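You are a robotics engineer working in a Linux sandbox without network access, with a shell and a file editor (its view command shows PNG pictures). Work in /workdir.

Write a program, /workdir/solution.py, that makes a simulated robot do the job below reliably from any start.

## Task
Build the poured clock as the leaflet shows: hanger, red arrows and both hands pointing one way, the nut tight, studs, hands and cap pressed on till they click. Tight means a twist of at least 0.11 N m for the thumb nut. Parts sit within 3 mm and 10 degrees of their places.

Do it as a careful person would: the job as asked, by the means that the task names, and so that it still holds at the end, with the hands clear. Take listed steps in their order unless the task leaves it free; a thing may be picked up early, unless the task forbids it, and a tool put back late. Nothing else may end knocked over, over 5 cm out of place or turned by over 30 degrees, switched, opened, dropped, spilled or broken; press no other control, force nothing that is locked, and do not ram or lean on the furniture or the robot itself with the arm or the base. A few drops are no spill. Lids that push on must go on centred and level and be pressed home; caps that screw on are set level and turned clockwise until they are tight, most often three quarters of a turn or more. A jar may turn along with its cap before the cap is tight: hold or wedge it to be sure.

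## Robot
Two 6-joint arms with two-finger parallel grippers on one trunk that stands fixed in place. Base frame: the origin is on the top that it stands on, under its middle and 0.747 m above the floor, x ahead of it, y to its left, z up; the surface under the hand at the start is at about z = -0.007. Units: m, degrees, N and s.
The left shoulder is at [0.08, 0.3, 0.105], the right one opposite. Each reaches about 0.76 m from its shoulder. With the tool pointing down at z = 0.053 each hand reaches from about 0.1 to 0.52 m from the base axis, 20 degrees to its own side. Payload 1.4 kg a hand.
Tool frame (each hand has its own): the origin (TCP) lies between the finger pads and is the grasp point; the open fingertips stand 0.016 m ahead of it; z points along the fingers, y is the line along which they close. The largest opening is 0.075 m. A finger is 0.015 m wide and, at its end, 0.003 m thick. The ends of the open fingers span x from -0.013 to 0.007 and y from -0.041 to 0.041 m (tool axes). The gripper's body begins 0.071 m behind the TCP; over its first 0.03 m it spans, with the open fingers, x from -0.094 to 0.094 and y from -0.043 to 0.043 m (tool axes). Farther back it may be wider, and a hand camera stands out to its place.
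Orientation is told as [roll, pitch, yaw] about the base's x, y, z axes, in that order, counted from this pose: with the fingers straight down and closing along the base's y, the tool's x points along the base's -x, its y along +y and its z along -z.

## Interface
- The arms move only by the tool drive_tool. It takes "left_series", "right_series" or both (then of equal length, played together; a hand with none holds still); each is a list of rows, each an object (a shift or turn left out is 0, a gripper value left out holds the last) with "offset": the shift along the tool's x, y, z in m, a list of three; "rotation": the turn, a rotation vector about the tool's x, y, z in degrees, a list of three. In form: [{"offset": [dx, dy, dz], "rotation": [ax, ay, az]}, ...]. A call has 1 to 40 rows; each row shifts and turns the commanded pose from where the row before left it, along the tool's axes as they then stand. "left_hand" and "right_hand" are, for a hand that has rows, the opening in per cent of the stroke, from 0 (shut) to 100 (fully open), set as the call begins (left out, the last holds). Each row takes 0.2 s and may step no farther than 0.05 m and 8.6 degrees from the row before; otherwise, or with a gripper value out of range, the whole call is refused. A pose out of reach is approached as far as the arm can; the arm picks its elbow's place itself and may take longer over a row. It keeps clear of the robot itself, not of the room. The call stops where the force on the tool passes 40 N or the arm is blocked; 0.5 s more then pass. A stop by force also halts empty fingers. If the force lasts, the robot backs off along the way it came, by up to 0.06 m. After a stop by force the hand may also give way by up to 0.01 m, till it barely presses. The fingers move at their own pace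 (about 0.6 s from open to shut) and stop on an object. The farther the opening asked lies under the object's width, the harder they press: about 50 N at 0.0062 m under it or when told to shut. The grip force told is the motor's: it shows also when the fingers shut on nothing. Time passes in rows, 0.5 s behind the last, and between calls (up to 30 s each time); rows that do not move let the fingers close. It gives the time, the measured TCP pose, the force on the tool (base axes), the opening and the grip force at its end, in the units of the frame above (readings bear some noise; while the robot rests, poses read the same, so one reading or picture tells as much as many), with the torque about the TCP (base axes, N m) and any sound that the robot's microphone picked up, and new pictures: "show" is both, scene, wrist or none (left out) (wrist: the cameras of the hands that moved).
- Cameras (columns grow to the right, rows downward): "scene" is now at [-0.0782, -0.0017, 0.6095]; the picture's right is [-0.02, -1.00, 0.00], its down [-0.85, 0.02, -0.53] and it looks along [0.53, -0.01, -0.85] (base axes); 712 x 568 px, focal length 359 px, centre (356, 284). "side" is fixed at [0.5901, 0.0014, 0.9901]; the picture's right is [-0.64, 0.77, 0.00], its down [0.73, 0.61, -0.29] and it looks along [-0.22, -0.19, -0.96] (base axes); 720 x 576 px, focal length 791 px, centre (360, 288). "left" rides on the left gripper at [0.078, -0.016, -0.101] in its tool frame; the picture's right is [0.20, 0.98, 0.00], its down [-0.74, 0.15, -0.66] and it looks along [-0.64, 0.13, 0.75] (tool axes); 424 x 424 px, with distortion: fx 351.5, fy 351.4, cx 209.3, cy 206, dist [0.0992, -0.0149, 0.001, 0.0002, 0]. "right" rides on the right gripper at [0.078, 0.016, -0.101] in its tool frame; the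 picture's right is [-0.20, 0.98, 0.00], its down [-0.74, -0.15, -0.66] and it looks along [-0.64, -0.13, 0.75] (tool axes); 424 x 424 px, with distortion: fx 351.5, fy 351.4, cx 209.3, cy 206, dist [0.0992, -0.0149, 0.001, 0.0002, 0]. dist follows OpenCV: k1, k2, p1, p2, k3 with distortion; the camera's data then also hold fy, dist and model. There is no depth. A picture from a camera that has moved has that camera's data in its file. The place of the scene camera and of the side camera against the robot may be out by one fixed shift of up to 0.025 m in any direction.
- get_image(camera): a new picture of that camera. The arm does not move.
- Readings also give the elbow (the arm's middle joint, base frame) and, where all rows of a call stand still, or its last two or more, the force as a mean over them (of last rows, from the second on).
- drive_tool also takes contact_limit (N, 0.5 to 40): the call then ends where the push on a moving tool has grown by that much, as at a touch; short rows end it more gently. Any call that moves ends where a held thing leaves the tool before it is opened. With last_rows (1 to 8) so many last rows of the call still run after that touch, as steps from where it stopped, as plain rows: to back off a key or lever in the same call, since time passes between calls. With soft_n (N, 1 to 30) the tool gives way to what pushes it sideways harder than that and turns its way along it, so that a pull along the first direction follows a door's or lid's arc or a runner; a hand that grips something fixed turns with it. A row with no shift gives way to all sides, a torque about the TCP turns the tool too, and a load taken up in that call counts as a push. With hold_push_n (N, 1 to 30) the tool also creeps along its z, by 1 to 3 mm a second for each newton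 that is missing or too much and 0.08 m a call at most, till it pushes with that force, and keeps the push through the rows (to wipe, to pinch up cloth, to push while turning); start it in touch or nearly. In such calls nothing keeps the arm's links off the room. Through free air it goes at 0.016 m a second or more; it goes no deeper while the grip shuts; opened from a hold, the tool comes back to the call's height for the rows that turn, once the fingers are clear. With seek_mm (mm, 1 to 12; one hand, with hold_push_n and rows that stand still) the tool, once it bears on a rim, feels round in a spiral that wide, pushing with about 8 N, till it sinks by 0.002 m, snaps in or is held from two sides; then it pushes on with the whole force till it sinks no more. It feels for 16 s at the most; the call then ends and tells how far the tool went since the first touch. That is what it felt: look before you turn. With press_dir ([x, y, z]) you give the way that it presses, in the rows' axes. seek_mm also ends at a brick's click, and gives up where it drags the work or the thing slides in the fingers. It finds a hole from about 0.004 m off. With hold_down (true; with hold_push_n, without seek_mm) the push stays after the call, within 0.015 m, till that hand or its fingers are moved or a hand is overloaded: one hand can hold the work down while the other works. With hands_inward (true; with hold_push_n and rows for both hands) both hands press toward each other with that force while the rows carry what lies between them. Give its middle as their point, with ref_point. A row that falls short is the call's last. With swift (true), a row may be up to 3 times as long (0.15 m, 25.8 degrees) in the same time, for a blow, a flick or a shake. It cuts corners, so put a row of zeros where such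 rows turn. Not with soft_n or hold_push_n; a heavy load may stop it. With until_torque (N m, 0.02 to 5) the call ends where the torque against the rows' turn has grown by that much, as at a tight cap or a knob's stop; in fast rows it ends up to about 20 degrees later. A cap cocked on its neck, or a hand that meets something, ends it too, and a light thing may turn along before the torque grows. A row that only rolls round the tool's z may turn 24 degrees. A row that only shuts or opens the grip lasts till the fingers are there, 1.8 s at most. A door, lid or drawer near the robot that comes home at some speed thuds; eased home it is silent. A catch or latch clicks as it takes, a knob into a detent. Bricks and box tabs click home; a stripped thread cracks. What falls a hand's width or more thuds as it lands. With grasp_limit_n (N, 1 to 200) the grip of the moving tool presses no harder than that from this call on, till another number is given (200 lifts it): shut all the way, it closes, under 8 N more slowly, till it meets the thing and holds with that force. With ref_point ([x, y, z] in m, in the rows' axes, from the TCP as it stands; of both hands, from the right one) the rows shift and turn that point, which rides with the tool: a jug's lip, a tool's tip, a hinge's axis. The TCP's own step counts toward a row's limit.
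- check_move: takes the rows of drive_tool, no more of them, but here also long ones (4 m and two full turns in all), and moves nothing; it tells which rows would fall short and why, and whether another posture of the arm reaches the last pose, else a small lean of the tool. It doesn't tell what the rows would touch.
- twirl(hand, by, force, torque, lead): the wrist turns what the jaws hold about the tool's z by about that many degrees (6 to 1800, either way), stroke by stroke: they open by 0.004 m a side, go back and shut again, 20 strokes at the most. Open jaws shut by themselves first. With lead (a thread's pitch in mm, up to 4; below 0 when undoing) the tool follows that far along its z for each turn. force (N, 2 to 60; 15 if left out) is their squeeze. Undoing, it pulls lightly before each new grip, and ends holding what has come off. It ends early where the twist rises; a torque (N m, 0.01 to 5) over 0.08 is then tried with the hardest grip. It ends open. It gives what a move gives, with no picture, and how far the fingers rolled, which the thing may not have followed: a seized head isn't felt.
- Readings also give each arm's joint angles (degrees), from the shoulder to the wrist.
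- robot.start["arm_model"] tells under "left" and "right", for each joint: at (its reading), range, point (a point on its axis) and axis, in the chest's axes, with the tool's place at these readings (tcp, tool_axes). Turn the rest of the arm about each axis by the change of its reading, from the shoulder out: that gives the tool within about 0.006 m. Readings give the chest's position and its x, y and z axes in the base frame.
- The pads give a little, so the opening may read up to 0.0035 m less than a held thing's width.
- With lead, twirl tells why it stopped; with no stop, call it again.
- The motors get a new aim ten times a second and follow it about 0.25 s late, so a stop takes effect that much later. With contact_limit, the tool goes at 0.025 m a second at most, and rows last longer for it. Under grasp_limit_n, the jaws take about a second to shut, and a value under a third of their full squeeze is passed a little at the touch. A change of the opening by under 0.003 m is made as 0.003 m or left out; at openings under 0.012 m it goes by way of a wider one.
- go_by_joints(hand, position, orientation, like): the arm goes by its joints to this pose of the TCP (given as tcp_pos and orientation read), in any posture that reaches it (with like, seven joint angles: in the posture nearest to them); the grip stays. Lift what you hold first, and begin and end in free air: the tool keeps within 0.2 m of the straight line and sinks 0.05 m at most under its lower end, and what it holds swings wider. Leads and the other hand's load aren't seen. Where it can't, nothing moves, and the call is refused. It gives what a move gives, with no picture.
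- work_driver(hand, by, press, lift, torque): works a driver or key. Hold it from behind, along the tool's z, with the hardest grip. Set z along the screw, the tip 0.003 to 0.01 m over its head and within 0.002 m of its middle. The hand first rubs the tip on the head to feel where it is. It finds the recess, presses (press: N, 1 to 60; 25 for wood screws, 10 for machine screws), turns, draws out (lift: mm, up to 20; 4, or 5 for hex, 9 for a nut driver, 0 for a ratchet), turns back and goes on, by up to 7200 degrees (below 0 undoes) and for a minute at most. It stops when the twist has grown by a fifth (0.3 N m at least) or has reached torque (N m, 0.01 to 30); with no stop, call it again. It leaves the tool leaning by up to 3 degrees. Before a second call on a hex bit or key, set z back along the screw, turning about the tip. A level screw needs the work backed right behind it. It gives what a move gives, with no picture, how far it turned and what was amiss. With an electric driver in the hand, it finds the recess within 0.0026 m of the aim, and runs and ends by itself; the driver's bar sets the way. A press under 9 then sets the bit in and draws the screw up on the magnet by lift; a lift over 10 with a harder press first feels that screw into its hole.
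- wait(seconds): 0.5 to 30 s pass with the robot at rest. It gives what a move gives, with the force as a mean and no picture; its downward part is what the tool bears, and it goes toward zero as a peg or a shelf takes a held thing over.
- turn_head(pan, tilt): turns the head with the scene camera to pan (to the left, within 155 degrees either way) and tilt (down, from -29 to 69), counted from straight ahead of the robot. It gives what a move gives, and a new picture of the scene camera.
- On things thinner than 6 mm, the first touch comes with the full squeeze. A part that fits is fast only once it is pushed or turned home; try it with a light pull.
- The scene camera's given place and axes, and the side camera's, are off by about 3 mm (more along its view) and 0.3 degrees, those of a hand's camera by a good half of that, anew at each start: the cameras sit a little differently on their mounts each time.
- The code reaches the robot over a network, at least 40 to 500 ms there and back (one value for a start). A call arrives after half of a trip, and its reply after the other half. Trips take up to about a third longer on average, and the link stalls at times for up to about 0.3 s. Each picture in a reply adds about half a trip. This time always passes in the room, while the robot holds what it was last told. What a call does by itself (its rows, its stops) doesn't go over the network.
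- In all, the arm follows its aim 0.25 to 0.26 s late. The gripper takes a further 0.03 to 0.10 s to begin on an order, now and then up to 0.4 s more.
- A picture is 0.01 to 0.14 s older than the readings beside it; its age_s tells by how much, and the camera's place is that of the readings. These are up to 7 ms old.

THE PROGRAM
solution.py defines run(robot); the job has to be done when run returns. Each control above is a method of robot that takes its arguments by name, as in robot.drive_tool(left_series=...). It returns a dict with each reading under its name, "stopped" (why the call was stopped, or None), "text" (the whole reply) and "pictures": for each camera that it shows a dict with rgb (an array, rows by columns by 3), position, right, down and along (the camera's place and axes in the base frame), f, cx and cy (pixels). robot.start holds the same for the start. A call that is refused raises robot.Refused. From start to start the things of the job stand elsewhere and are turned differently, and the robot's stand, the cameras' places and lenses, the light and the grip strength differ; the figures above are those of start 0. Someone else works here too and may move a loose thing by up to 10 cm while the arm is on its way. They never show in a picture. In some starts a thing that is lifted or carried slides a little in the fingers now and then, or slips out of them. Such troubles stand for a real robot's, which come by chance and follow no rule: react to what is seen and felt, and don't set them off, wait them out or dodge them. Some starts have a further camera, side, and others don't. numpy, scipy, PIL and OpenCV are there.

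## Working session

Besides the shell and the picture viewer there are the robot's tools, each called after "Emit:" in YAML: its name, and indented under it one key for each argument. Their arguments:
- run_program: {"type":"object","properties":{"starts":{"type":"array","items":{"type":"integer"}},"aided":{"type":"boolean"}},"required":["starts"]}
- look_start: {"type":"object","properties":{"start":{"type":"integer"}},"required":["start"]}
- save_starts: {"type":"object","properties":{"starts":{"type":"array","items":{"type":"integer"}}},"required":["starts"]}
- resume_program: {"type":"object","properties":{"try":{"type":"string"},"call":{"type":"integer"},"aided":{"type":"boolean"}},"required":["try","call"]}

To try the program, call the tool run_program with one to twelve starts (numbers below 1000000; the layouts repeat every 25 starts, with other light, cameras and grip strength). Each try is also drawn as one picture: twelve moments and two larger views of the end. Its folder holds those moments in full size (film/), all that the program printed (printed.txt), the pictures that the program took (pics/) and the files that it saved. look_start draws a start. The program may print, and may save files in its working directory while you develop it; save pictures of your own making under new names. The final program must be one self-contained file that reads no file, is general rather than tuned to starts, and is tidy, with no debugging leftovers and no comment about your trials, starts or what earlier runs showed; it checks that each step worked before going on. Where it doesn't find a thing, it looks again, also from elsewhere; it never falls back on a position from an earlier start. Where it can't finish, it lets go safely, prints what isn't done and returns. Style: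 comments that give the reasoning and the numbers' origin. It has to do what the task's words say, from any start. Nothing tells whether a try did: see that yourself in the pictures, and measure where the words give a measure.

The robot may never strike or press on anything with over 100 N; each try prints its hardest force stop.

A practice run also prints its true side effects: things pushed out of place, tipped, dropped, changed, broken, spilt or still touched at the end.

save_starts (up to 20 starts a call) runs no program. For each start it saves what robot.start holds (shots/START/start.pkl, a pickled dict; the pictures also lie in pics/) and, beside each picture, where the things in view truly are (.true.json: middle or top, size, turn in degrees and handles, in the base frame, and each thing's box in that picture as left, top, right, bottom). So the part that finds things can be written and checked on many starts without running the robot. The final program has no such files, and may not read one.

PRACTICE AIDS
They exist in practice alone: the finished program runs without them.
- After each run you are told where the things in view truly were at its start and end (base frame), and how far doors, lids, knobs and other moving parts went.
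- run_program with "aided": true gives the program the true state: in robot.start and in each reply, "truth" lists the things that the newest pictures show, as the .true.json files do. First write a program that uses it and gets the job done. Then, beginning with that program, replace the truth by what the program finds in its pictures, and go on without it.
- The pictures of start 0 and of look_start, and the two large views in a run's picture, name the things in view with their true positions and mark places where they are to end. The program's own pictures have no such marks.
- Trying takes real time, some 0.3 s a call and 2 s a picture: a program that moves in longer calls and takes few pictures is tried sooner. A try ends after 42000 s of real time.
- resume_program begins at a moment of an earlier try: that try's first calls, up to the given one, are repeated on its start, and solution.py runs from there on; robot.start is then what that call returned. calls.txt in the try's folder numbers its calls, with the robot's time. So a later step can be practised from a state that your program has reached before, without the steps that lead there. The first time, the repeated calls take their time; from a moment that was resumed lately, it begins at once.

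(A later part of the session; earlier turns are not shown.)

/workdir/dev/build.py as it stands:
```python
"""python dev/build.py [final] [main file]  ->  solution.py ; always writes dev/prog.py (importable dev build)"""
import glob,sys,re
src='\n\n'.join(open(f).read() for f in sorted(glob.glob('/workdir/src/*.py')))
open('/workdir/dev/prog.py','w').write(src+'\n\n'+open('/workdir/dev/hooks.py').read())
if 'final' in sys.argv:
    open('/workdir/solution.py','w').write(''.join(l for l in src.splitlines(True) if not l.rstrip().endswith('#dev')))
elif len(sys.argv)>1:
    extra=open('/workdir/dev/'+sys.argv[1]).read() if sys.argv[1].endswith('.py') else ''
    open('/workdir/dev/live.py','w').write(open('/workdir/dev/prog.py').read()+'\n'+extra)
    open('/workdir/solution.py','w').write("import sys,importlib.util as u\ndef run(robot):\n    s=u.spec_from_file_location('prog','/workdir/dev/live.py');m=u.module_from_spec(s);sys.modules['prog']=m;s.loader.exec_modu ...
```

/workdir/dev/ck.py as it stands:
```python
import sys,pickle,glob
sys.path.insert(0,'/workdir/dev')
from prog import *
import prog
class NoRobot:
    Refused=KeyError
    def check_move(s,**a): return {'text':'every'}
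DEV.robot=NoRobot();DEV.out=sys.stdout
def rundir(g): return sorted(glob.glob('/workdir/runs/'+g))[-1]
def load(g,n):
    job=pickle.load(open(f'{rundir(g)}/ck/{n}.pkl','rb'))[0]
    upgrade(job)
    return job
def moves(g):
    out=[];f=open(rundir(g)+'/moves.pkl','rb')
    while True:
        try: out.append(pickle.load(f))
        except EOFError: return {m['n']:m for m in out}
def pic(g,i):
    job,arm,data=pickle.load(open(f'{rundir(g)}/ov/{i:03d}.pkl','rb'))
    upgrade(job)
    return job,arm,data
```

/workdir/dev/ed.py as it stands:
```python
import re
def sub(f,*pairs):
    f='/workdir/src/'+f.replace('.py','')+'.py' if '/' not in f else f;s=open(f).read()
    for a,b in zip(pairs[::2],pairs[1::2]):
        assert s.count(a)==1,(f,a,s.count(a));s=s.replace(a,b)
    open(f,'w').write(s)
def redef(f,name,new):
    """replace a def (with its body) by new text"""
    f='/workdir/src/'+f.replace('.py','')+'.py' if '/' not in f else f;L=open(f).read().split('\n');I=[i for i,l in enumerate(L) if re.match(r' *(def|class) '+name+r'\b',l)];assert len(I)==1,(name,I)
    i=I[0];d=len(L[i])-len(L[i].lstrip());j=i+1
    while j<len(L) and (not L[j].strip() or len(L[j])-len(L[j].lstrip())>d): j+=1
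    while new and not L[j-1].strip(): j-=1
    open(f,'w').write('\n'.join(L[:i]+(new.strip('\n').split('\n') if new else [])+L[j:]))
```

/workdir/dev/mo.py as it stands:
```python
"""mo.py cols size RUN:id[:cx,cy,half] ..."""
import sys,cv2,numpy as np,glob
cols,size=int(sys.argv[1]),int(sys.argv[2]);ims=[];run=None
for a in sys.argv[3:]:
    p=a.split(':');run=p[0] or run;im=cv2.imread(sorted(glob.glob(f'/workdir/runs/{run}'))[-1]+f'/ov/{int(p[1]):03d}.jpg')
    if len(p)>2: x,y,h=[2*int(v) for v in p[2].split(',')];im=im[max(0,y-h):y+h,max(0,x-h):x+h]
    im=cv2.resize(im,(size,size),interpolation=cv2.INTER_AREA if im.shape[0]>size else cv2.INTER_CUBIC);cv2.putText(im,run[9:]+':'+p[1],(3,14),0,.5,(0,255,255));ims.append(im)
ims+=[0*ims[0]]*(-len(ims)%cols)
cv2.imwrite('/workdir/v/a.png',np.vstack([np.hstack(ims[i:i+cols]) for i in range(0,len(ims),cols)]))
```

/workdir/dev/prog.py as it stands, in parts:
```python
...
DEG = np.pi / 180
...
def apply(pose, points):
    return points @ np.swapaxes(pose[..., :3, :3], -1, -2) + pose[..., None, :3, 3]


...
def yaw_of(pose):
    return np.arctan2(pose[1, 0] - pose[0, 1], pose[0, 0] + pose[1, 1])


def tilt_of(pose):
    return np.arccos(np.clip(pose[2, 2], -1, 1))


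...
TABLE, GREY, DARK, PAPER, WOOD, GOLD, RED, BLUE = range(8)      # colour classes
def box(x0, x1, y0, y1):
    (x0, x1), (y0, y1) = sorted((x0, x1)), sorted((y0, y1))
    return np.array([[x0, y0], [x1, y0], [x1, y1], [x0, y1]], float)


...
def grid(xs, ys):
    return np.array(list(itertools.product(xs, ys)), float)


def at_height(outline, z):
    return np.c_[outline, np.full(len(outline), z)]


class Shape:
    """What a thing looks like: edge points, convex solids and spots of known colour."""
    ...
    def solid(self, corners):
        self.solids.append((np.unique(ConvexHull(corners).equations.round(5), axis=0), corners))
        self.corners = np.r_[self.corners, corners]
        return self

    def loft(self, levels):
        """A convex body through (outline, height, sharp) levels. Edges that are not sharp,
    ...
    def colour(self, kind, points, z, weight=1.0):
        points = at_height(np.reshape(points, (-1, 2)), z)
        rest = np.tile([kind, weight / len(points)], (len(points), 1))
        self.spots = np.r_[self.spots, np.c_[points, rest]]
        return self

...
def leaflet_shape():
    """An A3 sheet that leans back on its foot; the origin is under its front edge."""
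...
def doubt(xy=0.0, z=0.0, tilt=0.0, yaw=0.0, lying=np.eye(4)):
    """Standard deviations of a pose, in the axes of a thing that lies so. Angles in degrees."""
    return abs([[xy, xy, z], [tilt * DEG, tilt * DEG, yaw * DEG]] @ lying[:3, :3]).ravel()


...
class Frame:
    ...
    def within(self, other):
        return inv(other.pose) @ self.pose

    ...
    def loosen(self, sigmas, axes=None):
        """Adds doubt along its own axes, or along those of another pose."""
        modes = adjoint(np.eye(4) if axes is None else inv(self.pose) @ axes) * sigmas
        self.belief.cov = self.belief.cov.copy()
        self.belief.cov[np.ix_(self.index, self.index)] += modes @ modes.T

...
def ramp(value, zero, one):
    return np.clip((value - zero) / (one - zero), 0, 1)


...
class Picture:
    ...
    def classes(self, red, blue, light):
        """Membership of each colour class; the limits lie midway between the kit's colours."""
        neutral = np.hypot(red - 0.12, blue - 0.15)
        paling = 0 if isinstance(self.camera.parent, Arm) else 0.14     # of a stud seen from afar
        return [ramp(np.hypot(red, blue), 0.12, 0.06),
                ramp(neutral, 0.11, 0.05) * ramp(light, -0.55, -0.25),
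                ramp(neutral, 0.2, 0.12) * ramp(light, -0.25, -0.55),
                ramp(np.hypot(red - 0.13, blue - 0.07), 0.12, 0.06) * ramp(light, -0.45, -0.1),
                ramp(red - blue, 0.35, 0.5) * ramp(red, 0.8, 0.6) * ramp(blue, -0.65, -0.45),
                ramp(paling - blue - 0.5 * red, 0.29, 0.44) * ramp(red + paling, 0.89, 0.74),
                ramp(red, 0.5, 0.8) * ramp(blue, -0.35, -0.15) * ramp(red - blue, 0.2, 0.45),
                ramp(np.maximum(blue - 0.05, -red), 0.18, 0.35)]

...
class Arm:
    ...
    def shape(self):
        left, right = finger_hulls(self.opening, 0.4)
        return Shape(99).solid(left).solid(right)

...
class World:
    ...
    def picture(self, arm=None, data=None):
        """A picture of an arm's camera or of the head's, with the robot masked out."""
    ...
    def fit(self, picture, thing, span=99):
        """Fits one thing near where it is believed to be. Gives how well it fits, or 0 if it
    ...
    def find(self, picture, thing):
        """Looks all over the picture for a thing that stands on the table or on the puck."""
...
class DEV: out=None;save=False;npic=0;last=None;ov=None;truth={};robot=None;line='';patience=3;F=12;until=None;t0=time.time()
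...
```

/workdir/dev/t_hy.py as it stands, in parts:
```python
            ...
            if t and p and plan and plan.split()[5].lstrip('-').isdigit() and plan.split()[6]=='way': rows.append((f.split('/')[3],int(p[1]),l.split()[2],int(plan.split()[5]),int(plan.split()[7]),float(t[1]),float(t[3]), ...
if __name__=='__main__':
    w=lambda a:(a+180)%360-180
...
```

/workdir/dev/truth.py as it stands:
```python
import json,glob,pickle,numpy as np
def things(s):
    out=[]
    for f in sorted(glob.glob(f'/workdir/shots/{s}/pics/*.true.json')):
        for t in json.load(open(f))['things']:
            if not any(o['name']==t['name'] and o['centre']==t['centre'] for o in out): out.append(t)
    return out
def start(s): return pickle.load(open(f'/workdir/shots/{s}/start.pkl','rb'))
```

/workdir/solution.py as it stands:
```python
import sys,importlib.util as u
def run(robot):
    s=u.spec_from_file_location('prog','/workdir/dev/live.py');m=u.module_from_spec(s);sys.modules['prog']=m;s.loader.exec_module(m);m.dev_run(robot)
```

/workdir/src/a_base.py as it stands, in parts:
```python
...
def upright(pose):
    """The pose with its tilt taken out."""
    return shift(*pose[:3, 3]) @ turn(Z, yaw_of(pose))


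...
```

View /workdir/v/a.png

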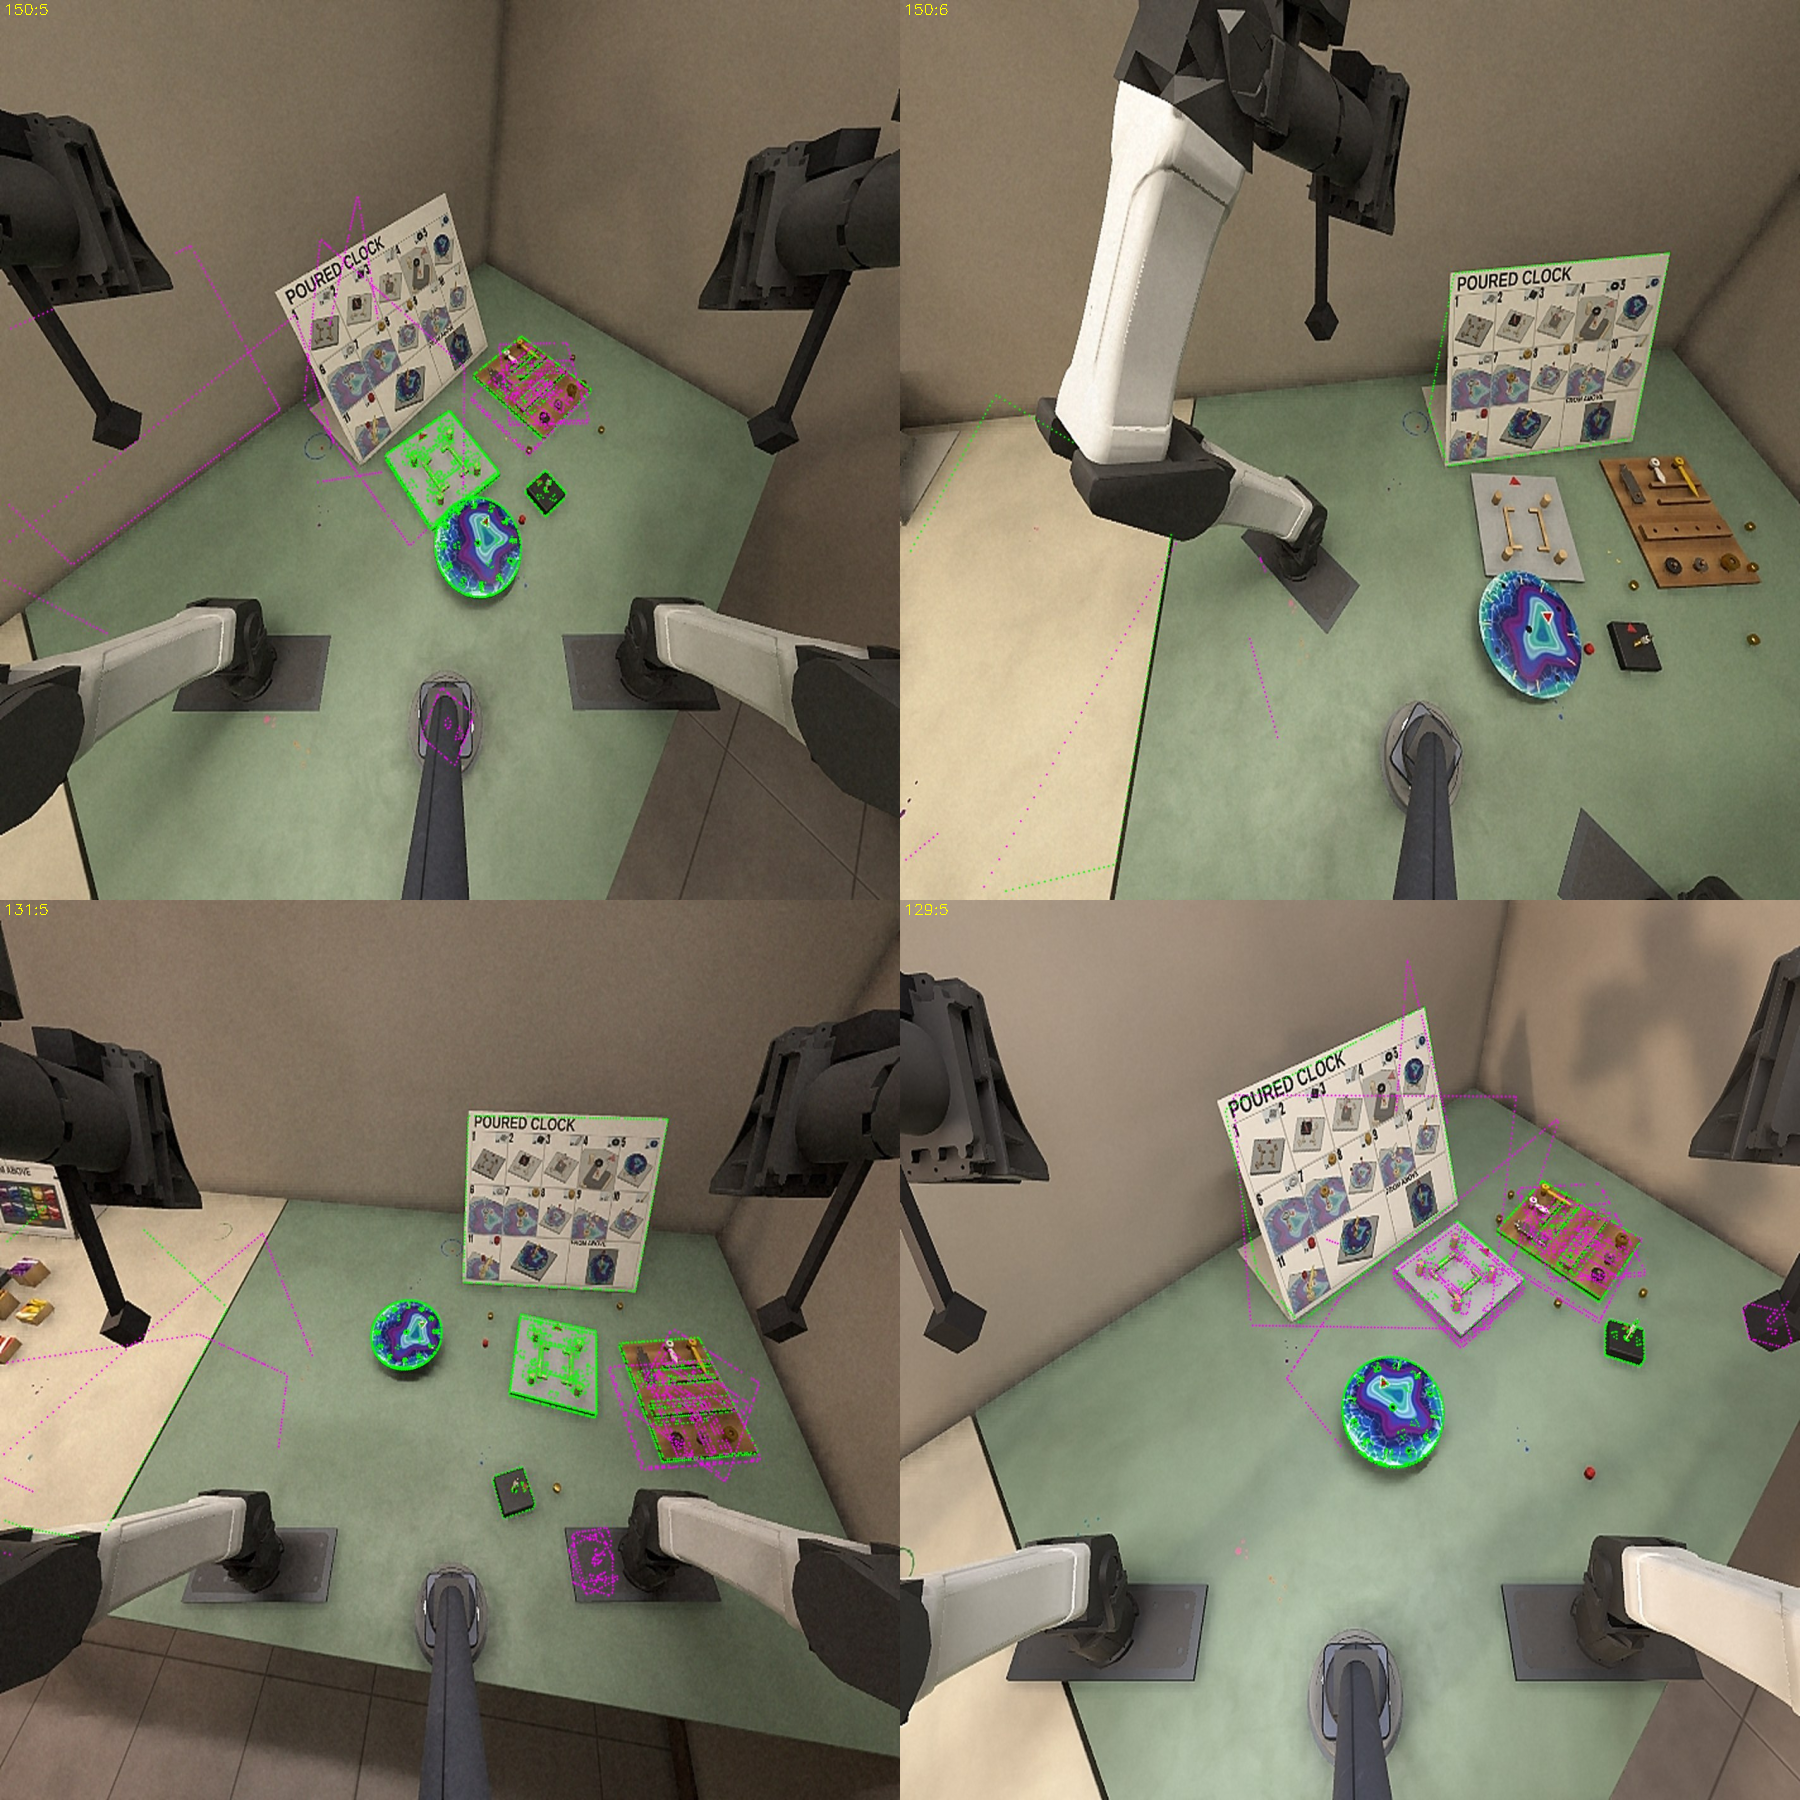

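```bash
cd /workdir; grep -n "PAPER\|leaflet" src/*.py | cut -c1-150; ls shots | wc -l; cd dev; cat > leaf.py <<'X'
import sys,glob,json,time
from ck import *
from truth import things,start
DEV.out=None
def cases():
    for r in sorted(glob.glob('/workdir/runs/0[89]*_start*')):
        if not os.path.exists(r+'/ov/005.pkl') or not os.path.exists(r+'/pics/012_scene.png'): continue
        ds=[]
        for k in (10,11,12):
            d=json.load(open(f'{r}/pics/{k:03d}_scene.json'));d['rgb']=cv2.imread(f'{r}/pics/{k:03d}_scene.png')[...,::-1].copy();ds.append(d)
        yield os.path.basename(r),ds
if __name__=='__main__':
  for name,ds in cases():
    job,arm,data=pic(name,5);L=job.kit['leaflet'];out=name
    state=job.belief.mean,job.belief.cov
    for d in ds:
        job.belief.mean,job.belief.cov=state;L.parent=None
        p=job.picture(None,d);DEV.line=''
        ok=job.find(p,L)
        line=DEV.line
        import re
        ms=re.findall(r'=([0-9.]+)',line)
        out+=' | '+(f"{apply(L.pose,((L.shape.corners.min(0)+L.shape.corners.max(0))/2)[None])[0].round()[:2]} {yaw_of(L.pose)/DEG:.0f} t{tilt_of(L.pose)/DEG:.1f}" if ok else '--')+' '+','.join(ms)
    print(out,flush=True)
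X
python build.py; time ./E leaf.py
```

```text
src/a_base.py:1:"""Builds the poured clock of the leaflet.
src/b_shapes.py:3:TABLE, GREY, DARK, PAPER, WOOD, GOLD, RED, BLUE = range(8)      # colour classes
src/b_shapes.py:196:def leaflet_shape():
src/b_shapes.py:203:        shape.colour(PAPER, grid(np.linspace(-195, 195, 7), y), z, 0.25)
src/b_shapes.py:204:        shape.colour(PAPER, grid((-232, 232), y), z, -0.08)
src/b_shapes.py:205:    shape.colour(PAPER, grid((-150, 0, 150), [145]), 287, -0.2)
src/b_shapes.py:231:    "movement": movement_shape(), "leaflet": leaflet_shape(), "hanger": hanger_shape(),
src/b_shapes.py:244:# The leaflet's steps in their order. For each part: the height of its seat on what takes it
src/f_world.py:131:    def observe(self, picture, names=SHAPES.keys() - {"leaflet"}):
src/f_world.py:202:        sigmas = doubt(40, 2, 1, 15) if thing.name == "leaflet" else doubt(40, 0.1, 0.1, 15)
src/g_motion.py:4:# The leaflet is seen only from afar, and the shaft could slip between the arm's test points.
src/g_motion.py:5:EXTRA_ROOM = {"leaflet": 6, "movement": (0, 8, 8)}
src/g_motion.py:105:        """Outlines the green top. It stands in a corner, with walls behind the leaflet and to
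src/g_motion.py:117:        leaflet = self.kit["leaflet"]
src/g_motion.py:118:        corner = leaflet.pose[:2, :2].sum(1) if leaflet.parent else np.array([1, -0.5])
src/h_search.py:54:        for picture, thing in itertools.product(pictures, big + [self.kit["leaflet"]]):
src/h_search.py:57:        self.note_top(pictures)         # the leaflet tells where the walls are
src/h_search.py:82:        the holder, which it hides and of which the leaflet has drawings."""
src/h_search.py:155:                                           if other.name == "leaflet"]
120
088_start148 | [649. -89.] -91 t2.5 2.64 | [657. -84.] -91 t0.9 2.38 | [652. -88.] -95 t1.9 2.72
089_start125 | [580.   9.] -86 t2.7 2.69 | [572.   6.] -87 t1.2 2.49 | [573. -76.] -88 t0.2 2.26
089_start126 | [564. 138.] -86 t1.8 2.54 | [566. 136.] -85 t3.3 2.63 | -- 
089_start127 | [679. 124.] -86 t1.9 2.54 | [679. 123.] -83 t2.2 2.66 | -- 
089_start128 | [548. 121.] -38 t2.6 2.58 | [552. 120.] -37 t3.0 2.58,2.47 | [556. 117.] -37 t3.1 2.60
089_start129 | [673.  -1.] -50 t2.5 2.48 | [658.  -0.] -52 t0.1 2.13 | [669.  -2.] -51 t1.6 2.38
089_start130 | [629.  20.] -90 t1.8 2.54 | [624.  20.] -88 t2.3 2.37,1.88 | [621.  22.] -93 t2.3 2.77
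089_start135 | [641. 110.] -93 t2.8 2.64 | [640. 110.] -93 t2.8 2.61 | [633.  59.] -93 t0.1 2.09
089_start137 | [644. -58.] -103 t2.6 2.74 | [642. -57.] -101 t1.6 2.45 | [643. -58.] -103 t3.0 2.73
089_start138 | [705. -43.] -47 t2.8 2.61 | [700. -38.] -48 t2.8 2.58 | [699. -41.] -48 t2.7 2.44
089_start146 | [720. -43.] -42 t3.2 2.57 | [716. -37.] -44 t1.6 2.51 | [719. -42.] -44 t3.0 2.63
091_start131 | [ 663. -248.] -93 t2.4 2.69,2.15 | [ 660. -172.] -94 t0.1 2.11,2.12 | [ 665. -248.] -93 t2.1 2.67
091_start132 | [579. 193.] -92 t2.9 2.60 | [576. 194.] -93 t2.8 2.61 | [565. 134.] -90 t0.5 2.11
091_start140 | [661.  -9.] -38 t2.7 2.70 | [690. -20.] -35 t3.7 2.68 | [658. -20.] -37 t2.3 2.51
091_start145 | [685. 152.] -89 t2.3 2.62 | [679. 151.] -88 t2.1 2.55 | -- 
091_start150 | --  | [617. 114.] -40 t3.3 2.40 | [628. 116.] -44 t2.3 2.36
091_start152 | [663. 121.] -85 t2.7 2.72 | [661. 124.] -83 t2.5 2.72 | [656.  73.] -84 t0.1 2.15
091_start153 | [551.  91.] -38 t3.1 2.53 | [575.  79.] -35 t3.9 2.53 | -- 
091_start154 | [688.   6.] -50 t2.8 2.54 | [671.  11.] -52 t0.6 2.48 | [681.   6.] -51 t2.9 2.58
real	0m20.014s
user	0m18.909s
sys	0m0.358s
```

```bash
cd /workdir/dev; grep -n "class Shape" -A75 ../src/a_base.py | head -110; ./E <<'X'
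from leaf import *
for name,ds in cases():
    job,arm,data=pic(name,5);L=job.kit['leaflet']
    ps=[job.picture(None,d) for d in ds]
    if not job.find(ps[0],L): continue
    for it in range(3):
        L.loosen(doubt(5,0,3,1))
        m=[job.fit(p,L) for p in ps]
    P=L.within(job.table)
    print(name,np.round(m,2),Rotation.from_matrix((inv(upright(P))@P)[:3,:3]).as_rotvec()/DEG,P[2,3].round(1))
X
```

```text
088_start148 [1.18 1.18 1.18] [-3.88  0.33  0.  ] 0.5
089_start125 [1.18 1.15 1.18] [-3.97  0.21  0.  ] 0.4
089_start126 [1.14 1.14 1.18] [-3.68 -0.42 -0.  ] 0.6
089_start127 [1.17 1.16 1.18] [-3.63 -0.32 -0.  ] 0.5
089_start128 [1.02 1.05 1.05] [-3.42  0.34 -0.  ] 0.8
089_start129 [1.02 0.98 1.08] [-3.42  0.43 -0.  ] 0.4
089_start130 [1.13 1.13 1.09] [-2.89  1.01  0.  ] 0.7
089_start135 [1.18 1.18 1.18] [-3.81 -0.42  0.  ] 0.5
089_start137 [1.18 1.18 1.17] [-3.46 -0.4  -0.  ] 0.7
089_start138 [1.04 1.03 1.01] [-3.27  0.39 -0.  ] 0.6
089_start146 [1.02 0.98 0.97] [-3.26  0.4   0.  ] 0.7
091_start131 [1.18 1.11 1.18] [-3.45  0.5  -0.  ] 0.6
091_start132 [1.18 1.18 1.04] [-3.92 -0.49  0.  ] 0.5
091_start140 [1.03 1.04 1.02] [-3.35  0.47  0.  ] 0.8
091_start145 [1.18 1.18 1.18] [-3.65 -0.4  -0.  ] 0.5
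091_start152 [1.17 1.18 1.18] [-3.82 -0.29 -0.  ] 0.6
091_start153 [1.02 1.04 1.06] [-3.39  0.35  0.  ] 0.7
091_start154 [1.   0.97 1.02] [-3.26  0.79 -0.  ] 0.7
```

```bash
cd /workdir/src; sed -n 1,85p b_shapes.py; sed -n 1,103p g_motion.py; cd ../dev; ./E mo.py 2 800 089_start129:5:310,190,130 091_start150:5:300,200,130
```

```text
# ------------------------------------------------------------------ shapes

TABLE, GREY, DARK, PAPER, WOOD, GOLD, RED, BLUE = range(8)      # colour classes


def box(x0, x1, y0, y1):
    (x0, x1), (y0, y1) = sorted((x0, x1)), sorted((y0, y1))
    return np.array([[x0, y0], [x1, y0], [x1, y1], [x0, y1]], float)


def circle(diameter, x=0.0, y=0.0, corners=32):
    """A polygon whose sides touch the circle."""
    angle = (np.arange(corners) + 0.5) * 2 * np.pi / corners
    return [x, y] + diameter / 2 / np.cos(np.pi / corners) * np.c_[np.cos(angle), np.sin(angle)]


def grid(xs, ys):
    return np.array(list(itertools.product(xs, ys)), float)


def at_height(outline, z):
    return np.c_[outline, np.full(len(outline), z)]


class Shape:
    """What a thing looks like: edge points, convex solids and spots of known colour."""

    def __init__(self, spacing):
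        self.spacing = spacing
        self.edges = np.zeros((0, 13))      # point, direction, both faces' normals, is it sharp
        self.spots = np.zeros((0, 5))       # point, colour class, weight (below 0: not this class)
        self.solids = []                    # each as its planes' equations and its corners
        self.corners = np.zeros((0, 3))

    @property
    def middle(self):
        return (self.corners.min(0) + self.corners.max(0)) / 2

    def line(self, start, end, left=(0, 0, 1), right=(0, 0, 1), sharp=True):
        way = np.subtract(end, start)
        count = max(1, round(norm(way) / self.spacing))
        points = start + np.outer((np.arange(count) + 0.5) / count, way)
        rest = np.tile(np.r_[way / norm(way), left, right, sharp], (count, 1))
        self.edges = np.r_[self.edges, np.c_[points, rest]]
        return self

    def mark(self, outline, z):
        """An outline on a level face: a print or the mouth of a hole."""
        points = at_height(outline, z)
        for start, end in zip(points, np.roll(points, -1, 0)):
            self.line(start, end)
        return self

    def bore(self, diameter, height, x=0.0, y=0.0):
        """A hole right through: one sees the near half of its top and the far half of its foot."""
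        outline = circle(diameter, x, y, 24)
        for start, end in zip(outline, np.roll(outline, -1, 0)):
            inward = [*([x, y] - (start + end) / 2), 0]
            self.line([*start, height], [*end, height], (0, 0, 1), inward, False)
            self.line([*start, 0], [*end, 0], (0, 0, -1), inward, False)
        return self

    def solid(self, corners):
        self.solids.append((np.unique(ConvexHull(corners).equations.round(5), axis=0), corners))
        self.corners = np.r_[self.corners, corners]
        return self

    def loft(self, levels):
        """A convex body through (outline, height, sharp) levels. Edges that are not sharp,
        or have no contrast across them, count only where they form the silhouette."""
        rings = np.array([at_height(outline, z) for outline, z, _ in levels])
        ahead = np.roll(rings, -1, 1)
        faces = np.cross(ahead[:-1] - rings[:-1], rings[1:] - rings[:-1])
        faces /= norm(faces, axis=2, keepdims=True)
        lid = np.broadcast_to([0.0, 0.0, 1.0], faces[:1].shape)
        faces = np.r_[-lid, faces, lid]
        for level, k in np.ndindex(rings.shape[:2]):
            below, above = faces[level], faces[level + 1]
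            self.line(rings[level, k], ahead[level, k], below[k], above[k], levels[level][2])
            if level:
                self.line(rings[level - 1, k], rings[level, k], below[k - 1], below[k], False)
        return self.solid(rings[:, ::max(1, rings.shape[1] // 16)].reshape(-1, 3))

    def prism(self, outline, z0, z1, sharp_top=True):
        return self.loft([(outline, z0, False), (outline, z1, sharp_top)])
# ------------------------------------------------------------------ moving about

BLOCKED = 100                           # the crowding of a pose that touches something
# The leaflet is seen only from afar, and the shaft could slip between the arm's test points.
EXTRA_ROOM = {"leaflet": 6, "movement": (0, 8, 8)}


class Relief:
    """Height maps of the obstacles, grown by three margins: the least for the fingers, the
    least for the rest of the arm, and a comfortable one."""

    MARGINS = (1.2, 6, 16)
    ORIGIN, CELL, SIZE = np.array([-350, -950]), 2.0, np.array([700, 950])

    def __init__(self, floor):
        self.heights = np.stack([np.full(self.SIZE, floor + margin, np.float32)
                                 for margin in (0.2, 4, 12)])

    def add(self, shape, pose, extra=0.0):
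        for planes, corners in shape.solids:
            cells = (apply(pose, corners)[:, :2] - self.ORIGIN) / self.CELL
            planes = np.float32(planes @ inv(pose))
            slope = np.where(abs(planes[:, 2]) < 1e-5, 1e-5, planes[:, 2])
            for heights, margin in zip(self.heights, np.add(self.MARGINS, extra)):
                pad = margin / self.CELL + 2
                low = np.clip(cells.min(0) - pad, 0, self.SIZE).astype(int)
                high = np.clip(cells.max(0) + pad, 0, self.SIZE).astype(int)
                xs, ys = (np.float32(np.arange(low[k], high[k]) * self.CELL + self.ORIGIN[k])
                          for k in (X, Y))
                level = (float(margin) - planes[:, 3] - xs[:, None, None] * planes[:, 0]
                         - ys[:, None] * planes[:, 1]) / slope
                top, bottom = level[..., slope > 0].min(2), level[..., slope < 0].max(2)
                window = heights[low[0]:high[0], low[1]:high[1]]
                np.maximum(window, top, out=window, where=top > bottom)

    def height(self, points, margin):
        cells = np.clip(np.nan_to_num(points[..., :2] - self.ORIGIN) / self.CELL + 0.5,
                        0, self.SIZE - 1).astype(int)
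        return self.heights[margin, cells[..., 0], cells[..., 1]]

    def touches(self, points, margin):
        return (points[..., 2] < self.height(points, margin)).any(-1)

    def crowding(self, arm, tools, opening, load=None):
        """For tool poses: 0 with room to spare, under 8 with little, or BLOCKED."""
        base = arm.base
        joints = joints_for(arm.side, inv(base) @ tools)
        fingers = finger_points(opening)
        fingers = apply(tools, fingers if load is None else np.r_[fingers, load])
        body = apply(tools, body_points(arm.side, opening))
        rest = np.concatenate([body, apply(base, arm_points(arm.side, joints))], -2)
        # The robot may refuse to fold its gripper nearer than 62 mm to its upper arm's axis.
        near = apply(inv(base @ link_poses(arm.side, np.nan_to_num(joints))[1]),
                     np.concatenate([body, fingers[..., ::12, :]], -2))
        near[..., Z] -= np.clip(near[..., Z], 0, 264)
        near = norm(near, axis=-1).min(-1)
        folded = (near < 62) | (joints[..., 2] + joints[..., 3] > 208 * DEG)
        return np.where(self.touches(fingers, 0) | self.touches(rest, 1) | (near < 42), BLOCKED,
                        self.touches(fingers, 1) + 0.4 * self.touches(fingers, 2)
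                        + self.touches(rest, 2) + 5 * folded)


def leaning(yaw, lean):
    """Tool axes with the fingers leaning from straight down toward the direction yaw. With a
    lean above 0 the camera is on the low side."""
    return turn(Z, yaw) @ turn(Y, -np.asarray(lean)) @ DOWN


def raised(pose, height):
    return shift(z=height) @ pose


class Mover(World):
    """Brings the arms from place to place without touching anything."""

    def __init__(self, robot):
        super().__init__(robot)
        self.walls = Relief(-np.inf)
        self.last = None                # the newest picture of a hand camera

    def robot_shape(self, resting=None):
        """The head's pole, both arms' feet and their plates, and an arm resting over its foot."""
        parts = [(circle(96, corners=12), 60), (box(-110, 30, -30, 30), 700)]
        for arm in self.arms:
            y = arm.axis[Y]
            parts += [(box(20, 100, y - 110, y + 110), 20), (circle(96, *arm.axis, 12), 140)]
            if arm is resting:
                parts += [(circle(120, 45, y, 8), 700), (circle(136, *arm.axis, 16), 200)]
        shape = Shape(99)
        for outline, top in parts:
            shape.solid(np.r_[at_height(outline, -20), at_height(outline, top)])
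        return shape

    def relief(self, arm=None, without=()):
        relief = Relief(self.table.pose[2, 3])
        for thing, pose in self.placed().items():
            if thing not in without and thing.rests_on(self.table):
                relief.add(thing.shape, pose, EXTRA_ROOM.get(thing.name, 0))
        if arm:
            relief.add(self.robot_shape(self.arms[arm.side > 0]), np.eye(4))
            np.maximum(relief.heights, self.walls.heights, out=relief.heights)
        return relief
```

View /workdir/v/a.png

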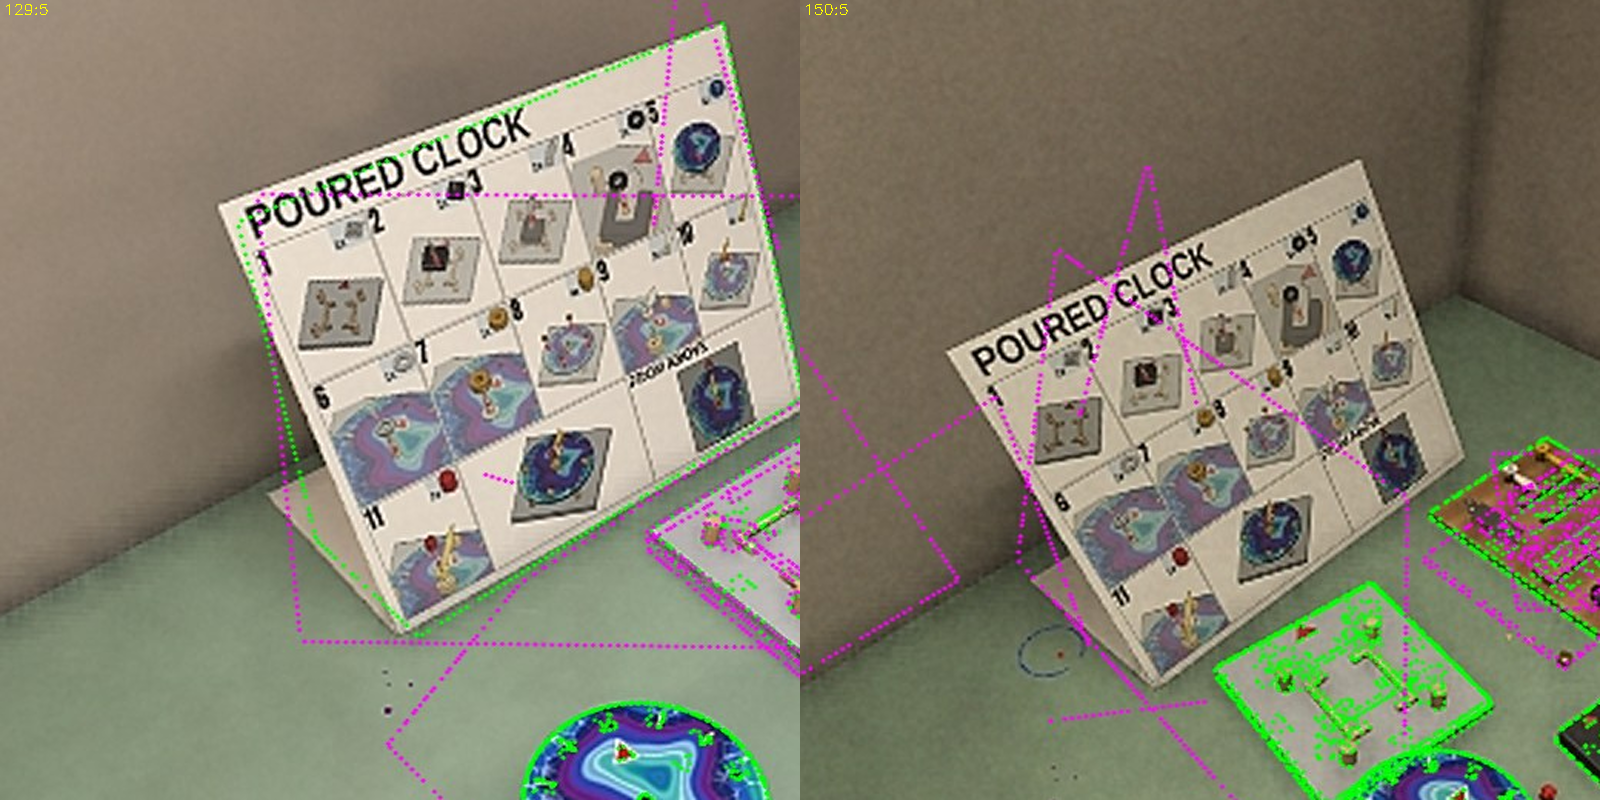

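```bash
cd /workdir/dev; cp -r ../src ../src_bak18; ./E <<'X'
from ed import *
redef('b_shapes','leaflet_shape','''def leaflet_shape():
    """An A3 sheet that leans back by 30 degrees from the front edge of its foot."""
    shape = Shape(6).loft([(box(-210, 210, -97, -94), 0, False),
                           (box(-210, 210, 55, 58), 264, False)])
    shape.solid(np.concatenate([at_height(box(-210, 210, -97, 97), z) for z in (0, 3)]))
    for part in (0.07, 0.36, 0.65, 0.94):
        y, z = [152 * part - 98], 264 * part
        shape.colour(PRINT, grid(np.linspace(-195, 195, 7), y), z, 0.25)
        shape.colour(PRINT, grid((-232, 232), y), z, -0.08)
    shape.colour(PRINT, grid((-150, 0, 150), [66]), 286, -0.2)
    return shape.colour(TABLE, grid(np.linspace(-195, 195, 7), [-111]), 0, 0.2)
''')
sub('b_shapes','DARK, PAPER,','DARK, PRINT,')
sub('d_vision','''        return [ramp(np.hypot(red, blue), 0.12, 0.06),''','''        # Only the ink round about tells the leaflet's paper from a pale wall or top.
        paper = cv2.morphologyEx(light.copy(), cv2.MORPH_CLOSE, np.ones((15, 15)))
        ink = cv2.blur(np.float32(paper - light > 0.25), (31, 31))
        return [ramp(np.hypot(red, blue), 0.12, 0.06),''',
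'''ramp(np.hypot(red - 0.13, blue - 0.07), 0.12, 0.06) * ramp(light, -0.45, -0.1),''',
'''ramp(ink, 0.04, 0.12) * ramp(paper, -0.3, 0) * ramp(red + blue, 0.06, 0.14),''')
X
python build.py; ./E <<'X'
from leaf import *
ims=[]
for name,ds in cases():
    job,arm,data=pic(name,5);L=job.kit['leaflet']
    ps=[job.picture(None,d) for d in ds]
    if name[-3:] in('150','129','131','146'):
        for p in ps[:2]: ims.append(np.hstack([p.rgb[...,::-1],np.uint8(np.repeat(p.layers[0][...,PRINT:PRINT+1],3,2)*255)]))
    if not job.find(ps[0],L): print(name,'none');continue
    for it in range(3):
        L.loosen(doubt(5,3,3,1))
        m=[job.fit(p,L) for p in ps]
    P=L.within(job.table)
    print(name,np.round(m,2),Rotation.from_matrix((inv(upright(P))@P)[:3,:3]).as_rotvec()/DEG,P[2,3].round(1))
cv2.imwrite('/workdir/v/a.png',cv2.resize(np.vstack([np.hstack(ims[k:k+2]) for k in range(0,8,2)]),None,fx=.6,fy=.6,interpolation=cv2.INTER_AREA))
X
```

```text
088_start148 [1.06 1.18 1.01] [ 5.04  0.21 -0.  ] 5.0
089_start125 [0.99 1.11 1.11] [3.63 0.03 0.  ] 3.6
089_start126 [1.08 0.86 1.17] [ 3.35 -0.63 -0.  ] 2.3
089_start127 [1.04 1.01 1.18] [ 4.94 -0.07 -0.  ] 3.9
089_start128 [1.17 1.18 1.15] [ 0.35 -0.84 -0.  ] 0.3
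089_start129 [1.17 1.17 1.11] [ 0.48 -0.97  0.  ] 0.9
089_start130 [1.13 1.12 1.13] [ 1.31  0.48 -0.  ] 1.0
089_start135 [1.08 1.01 1.11] [0.87 1.36 0.  ] 0.7
089_start137 [1.13 1.1  1.06] [ 0.67  1.06 -0.  ] 0.5
089_start138 [1.17 1.18 1.18] [ 0.16 -0.71 -0.  ] 0.2
089_start146 [1.18 1.18 1.18] [ 0.24 -0.63  0.  ] 0.3
091_start131 [1.16 1.16 1.15] [-0.13 -1.32  0.  ] 0.1
091_start132 [1.15 1.11 1.14] [ 0.25  1.15 -0.  ] 0.7
091_start140 [1.18 1.18 1.18] [ 0.18 -0.63  0.  ] 0.4
091_start145 [1.18 1.17 1.18] [ 0.67  0.48 -0.  ] 0.8
091_start150 [1.18 1.18 1.17] [ 0.32 -0.88 -0.  ] 4.2
091_start152 [1.05 1.   1.17] [ 5.45 -0.14  0.  ] -0.1
091_start153 [1.18 1.18 1.02] [ 0.42 -0.85 -0.  ] 0.5
091_start154 [1.18 1.17 1.17] [ 0.39 -0.86 -0.  ] 0.5
```

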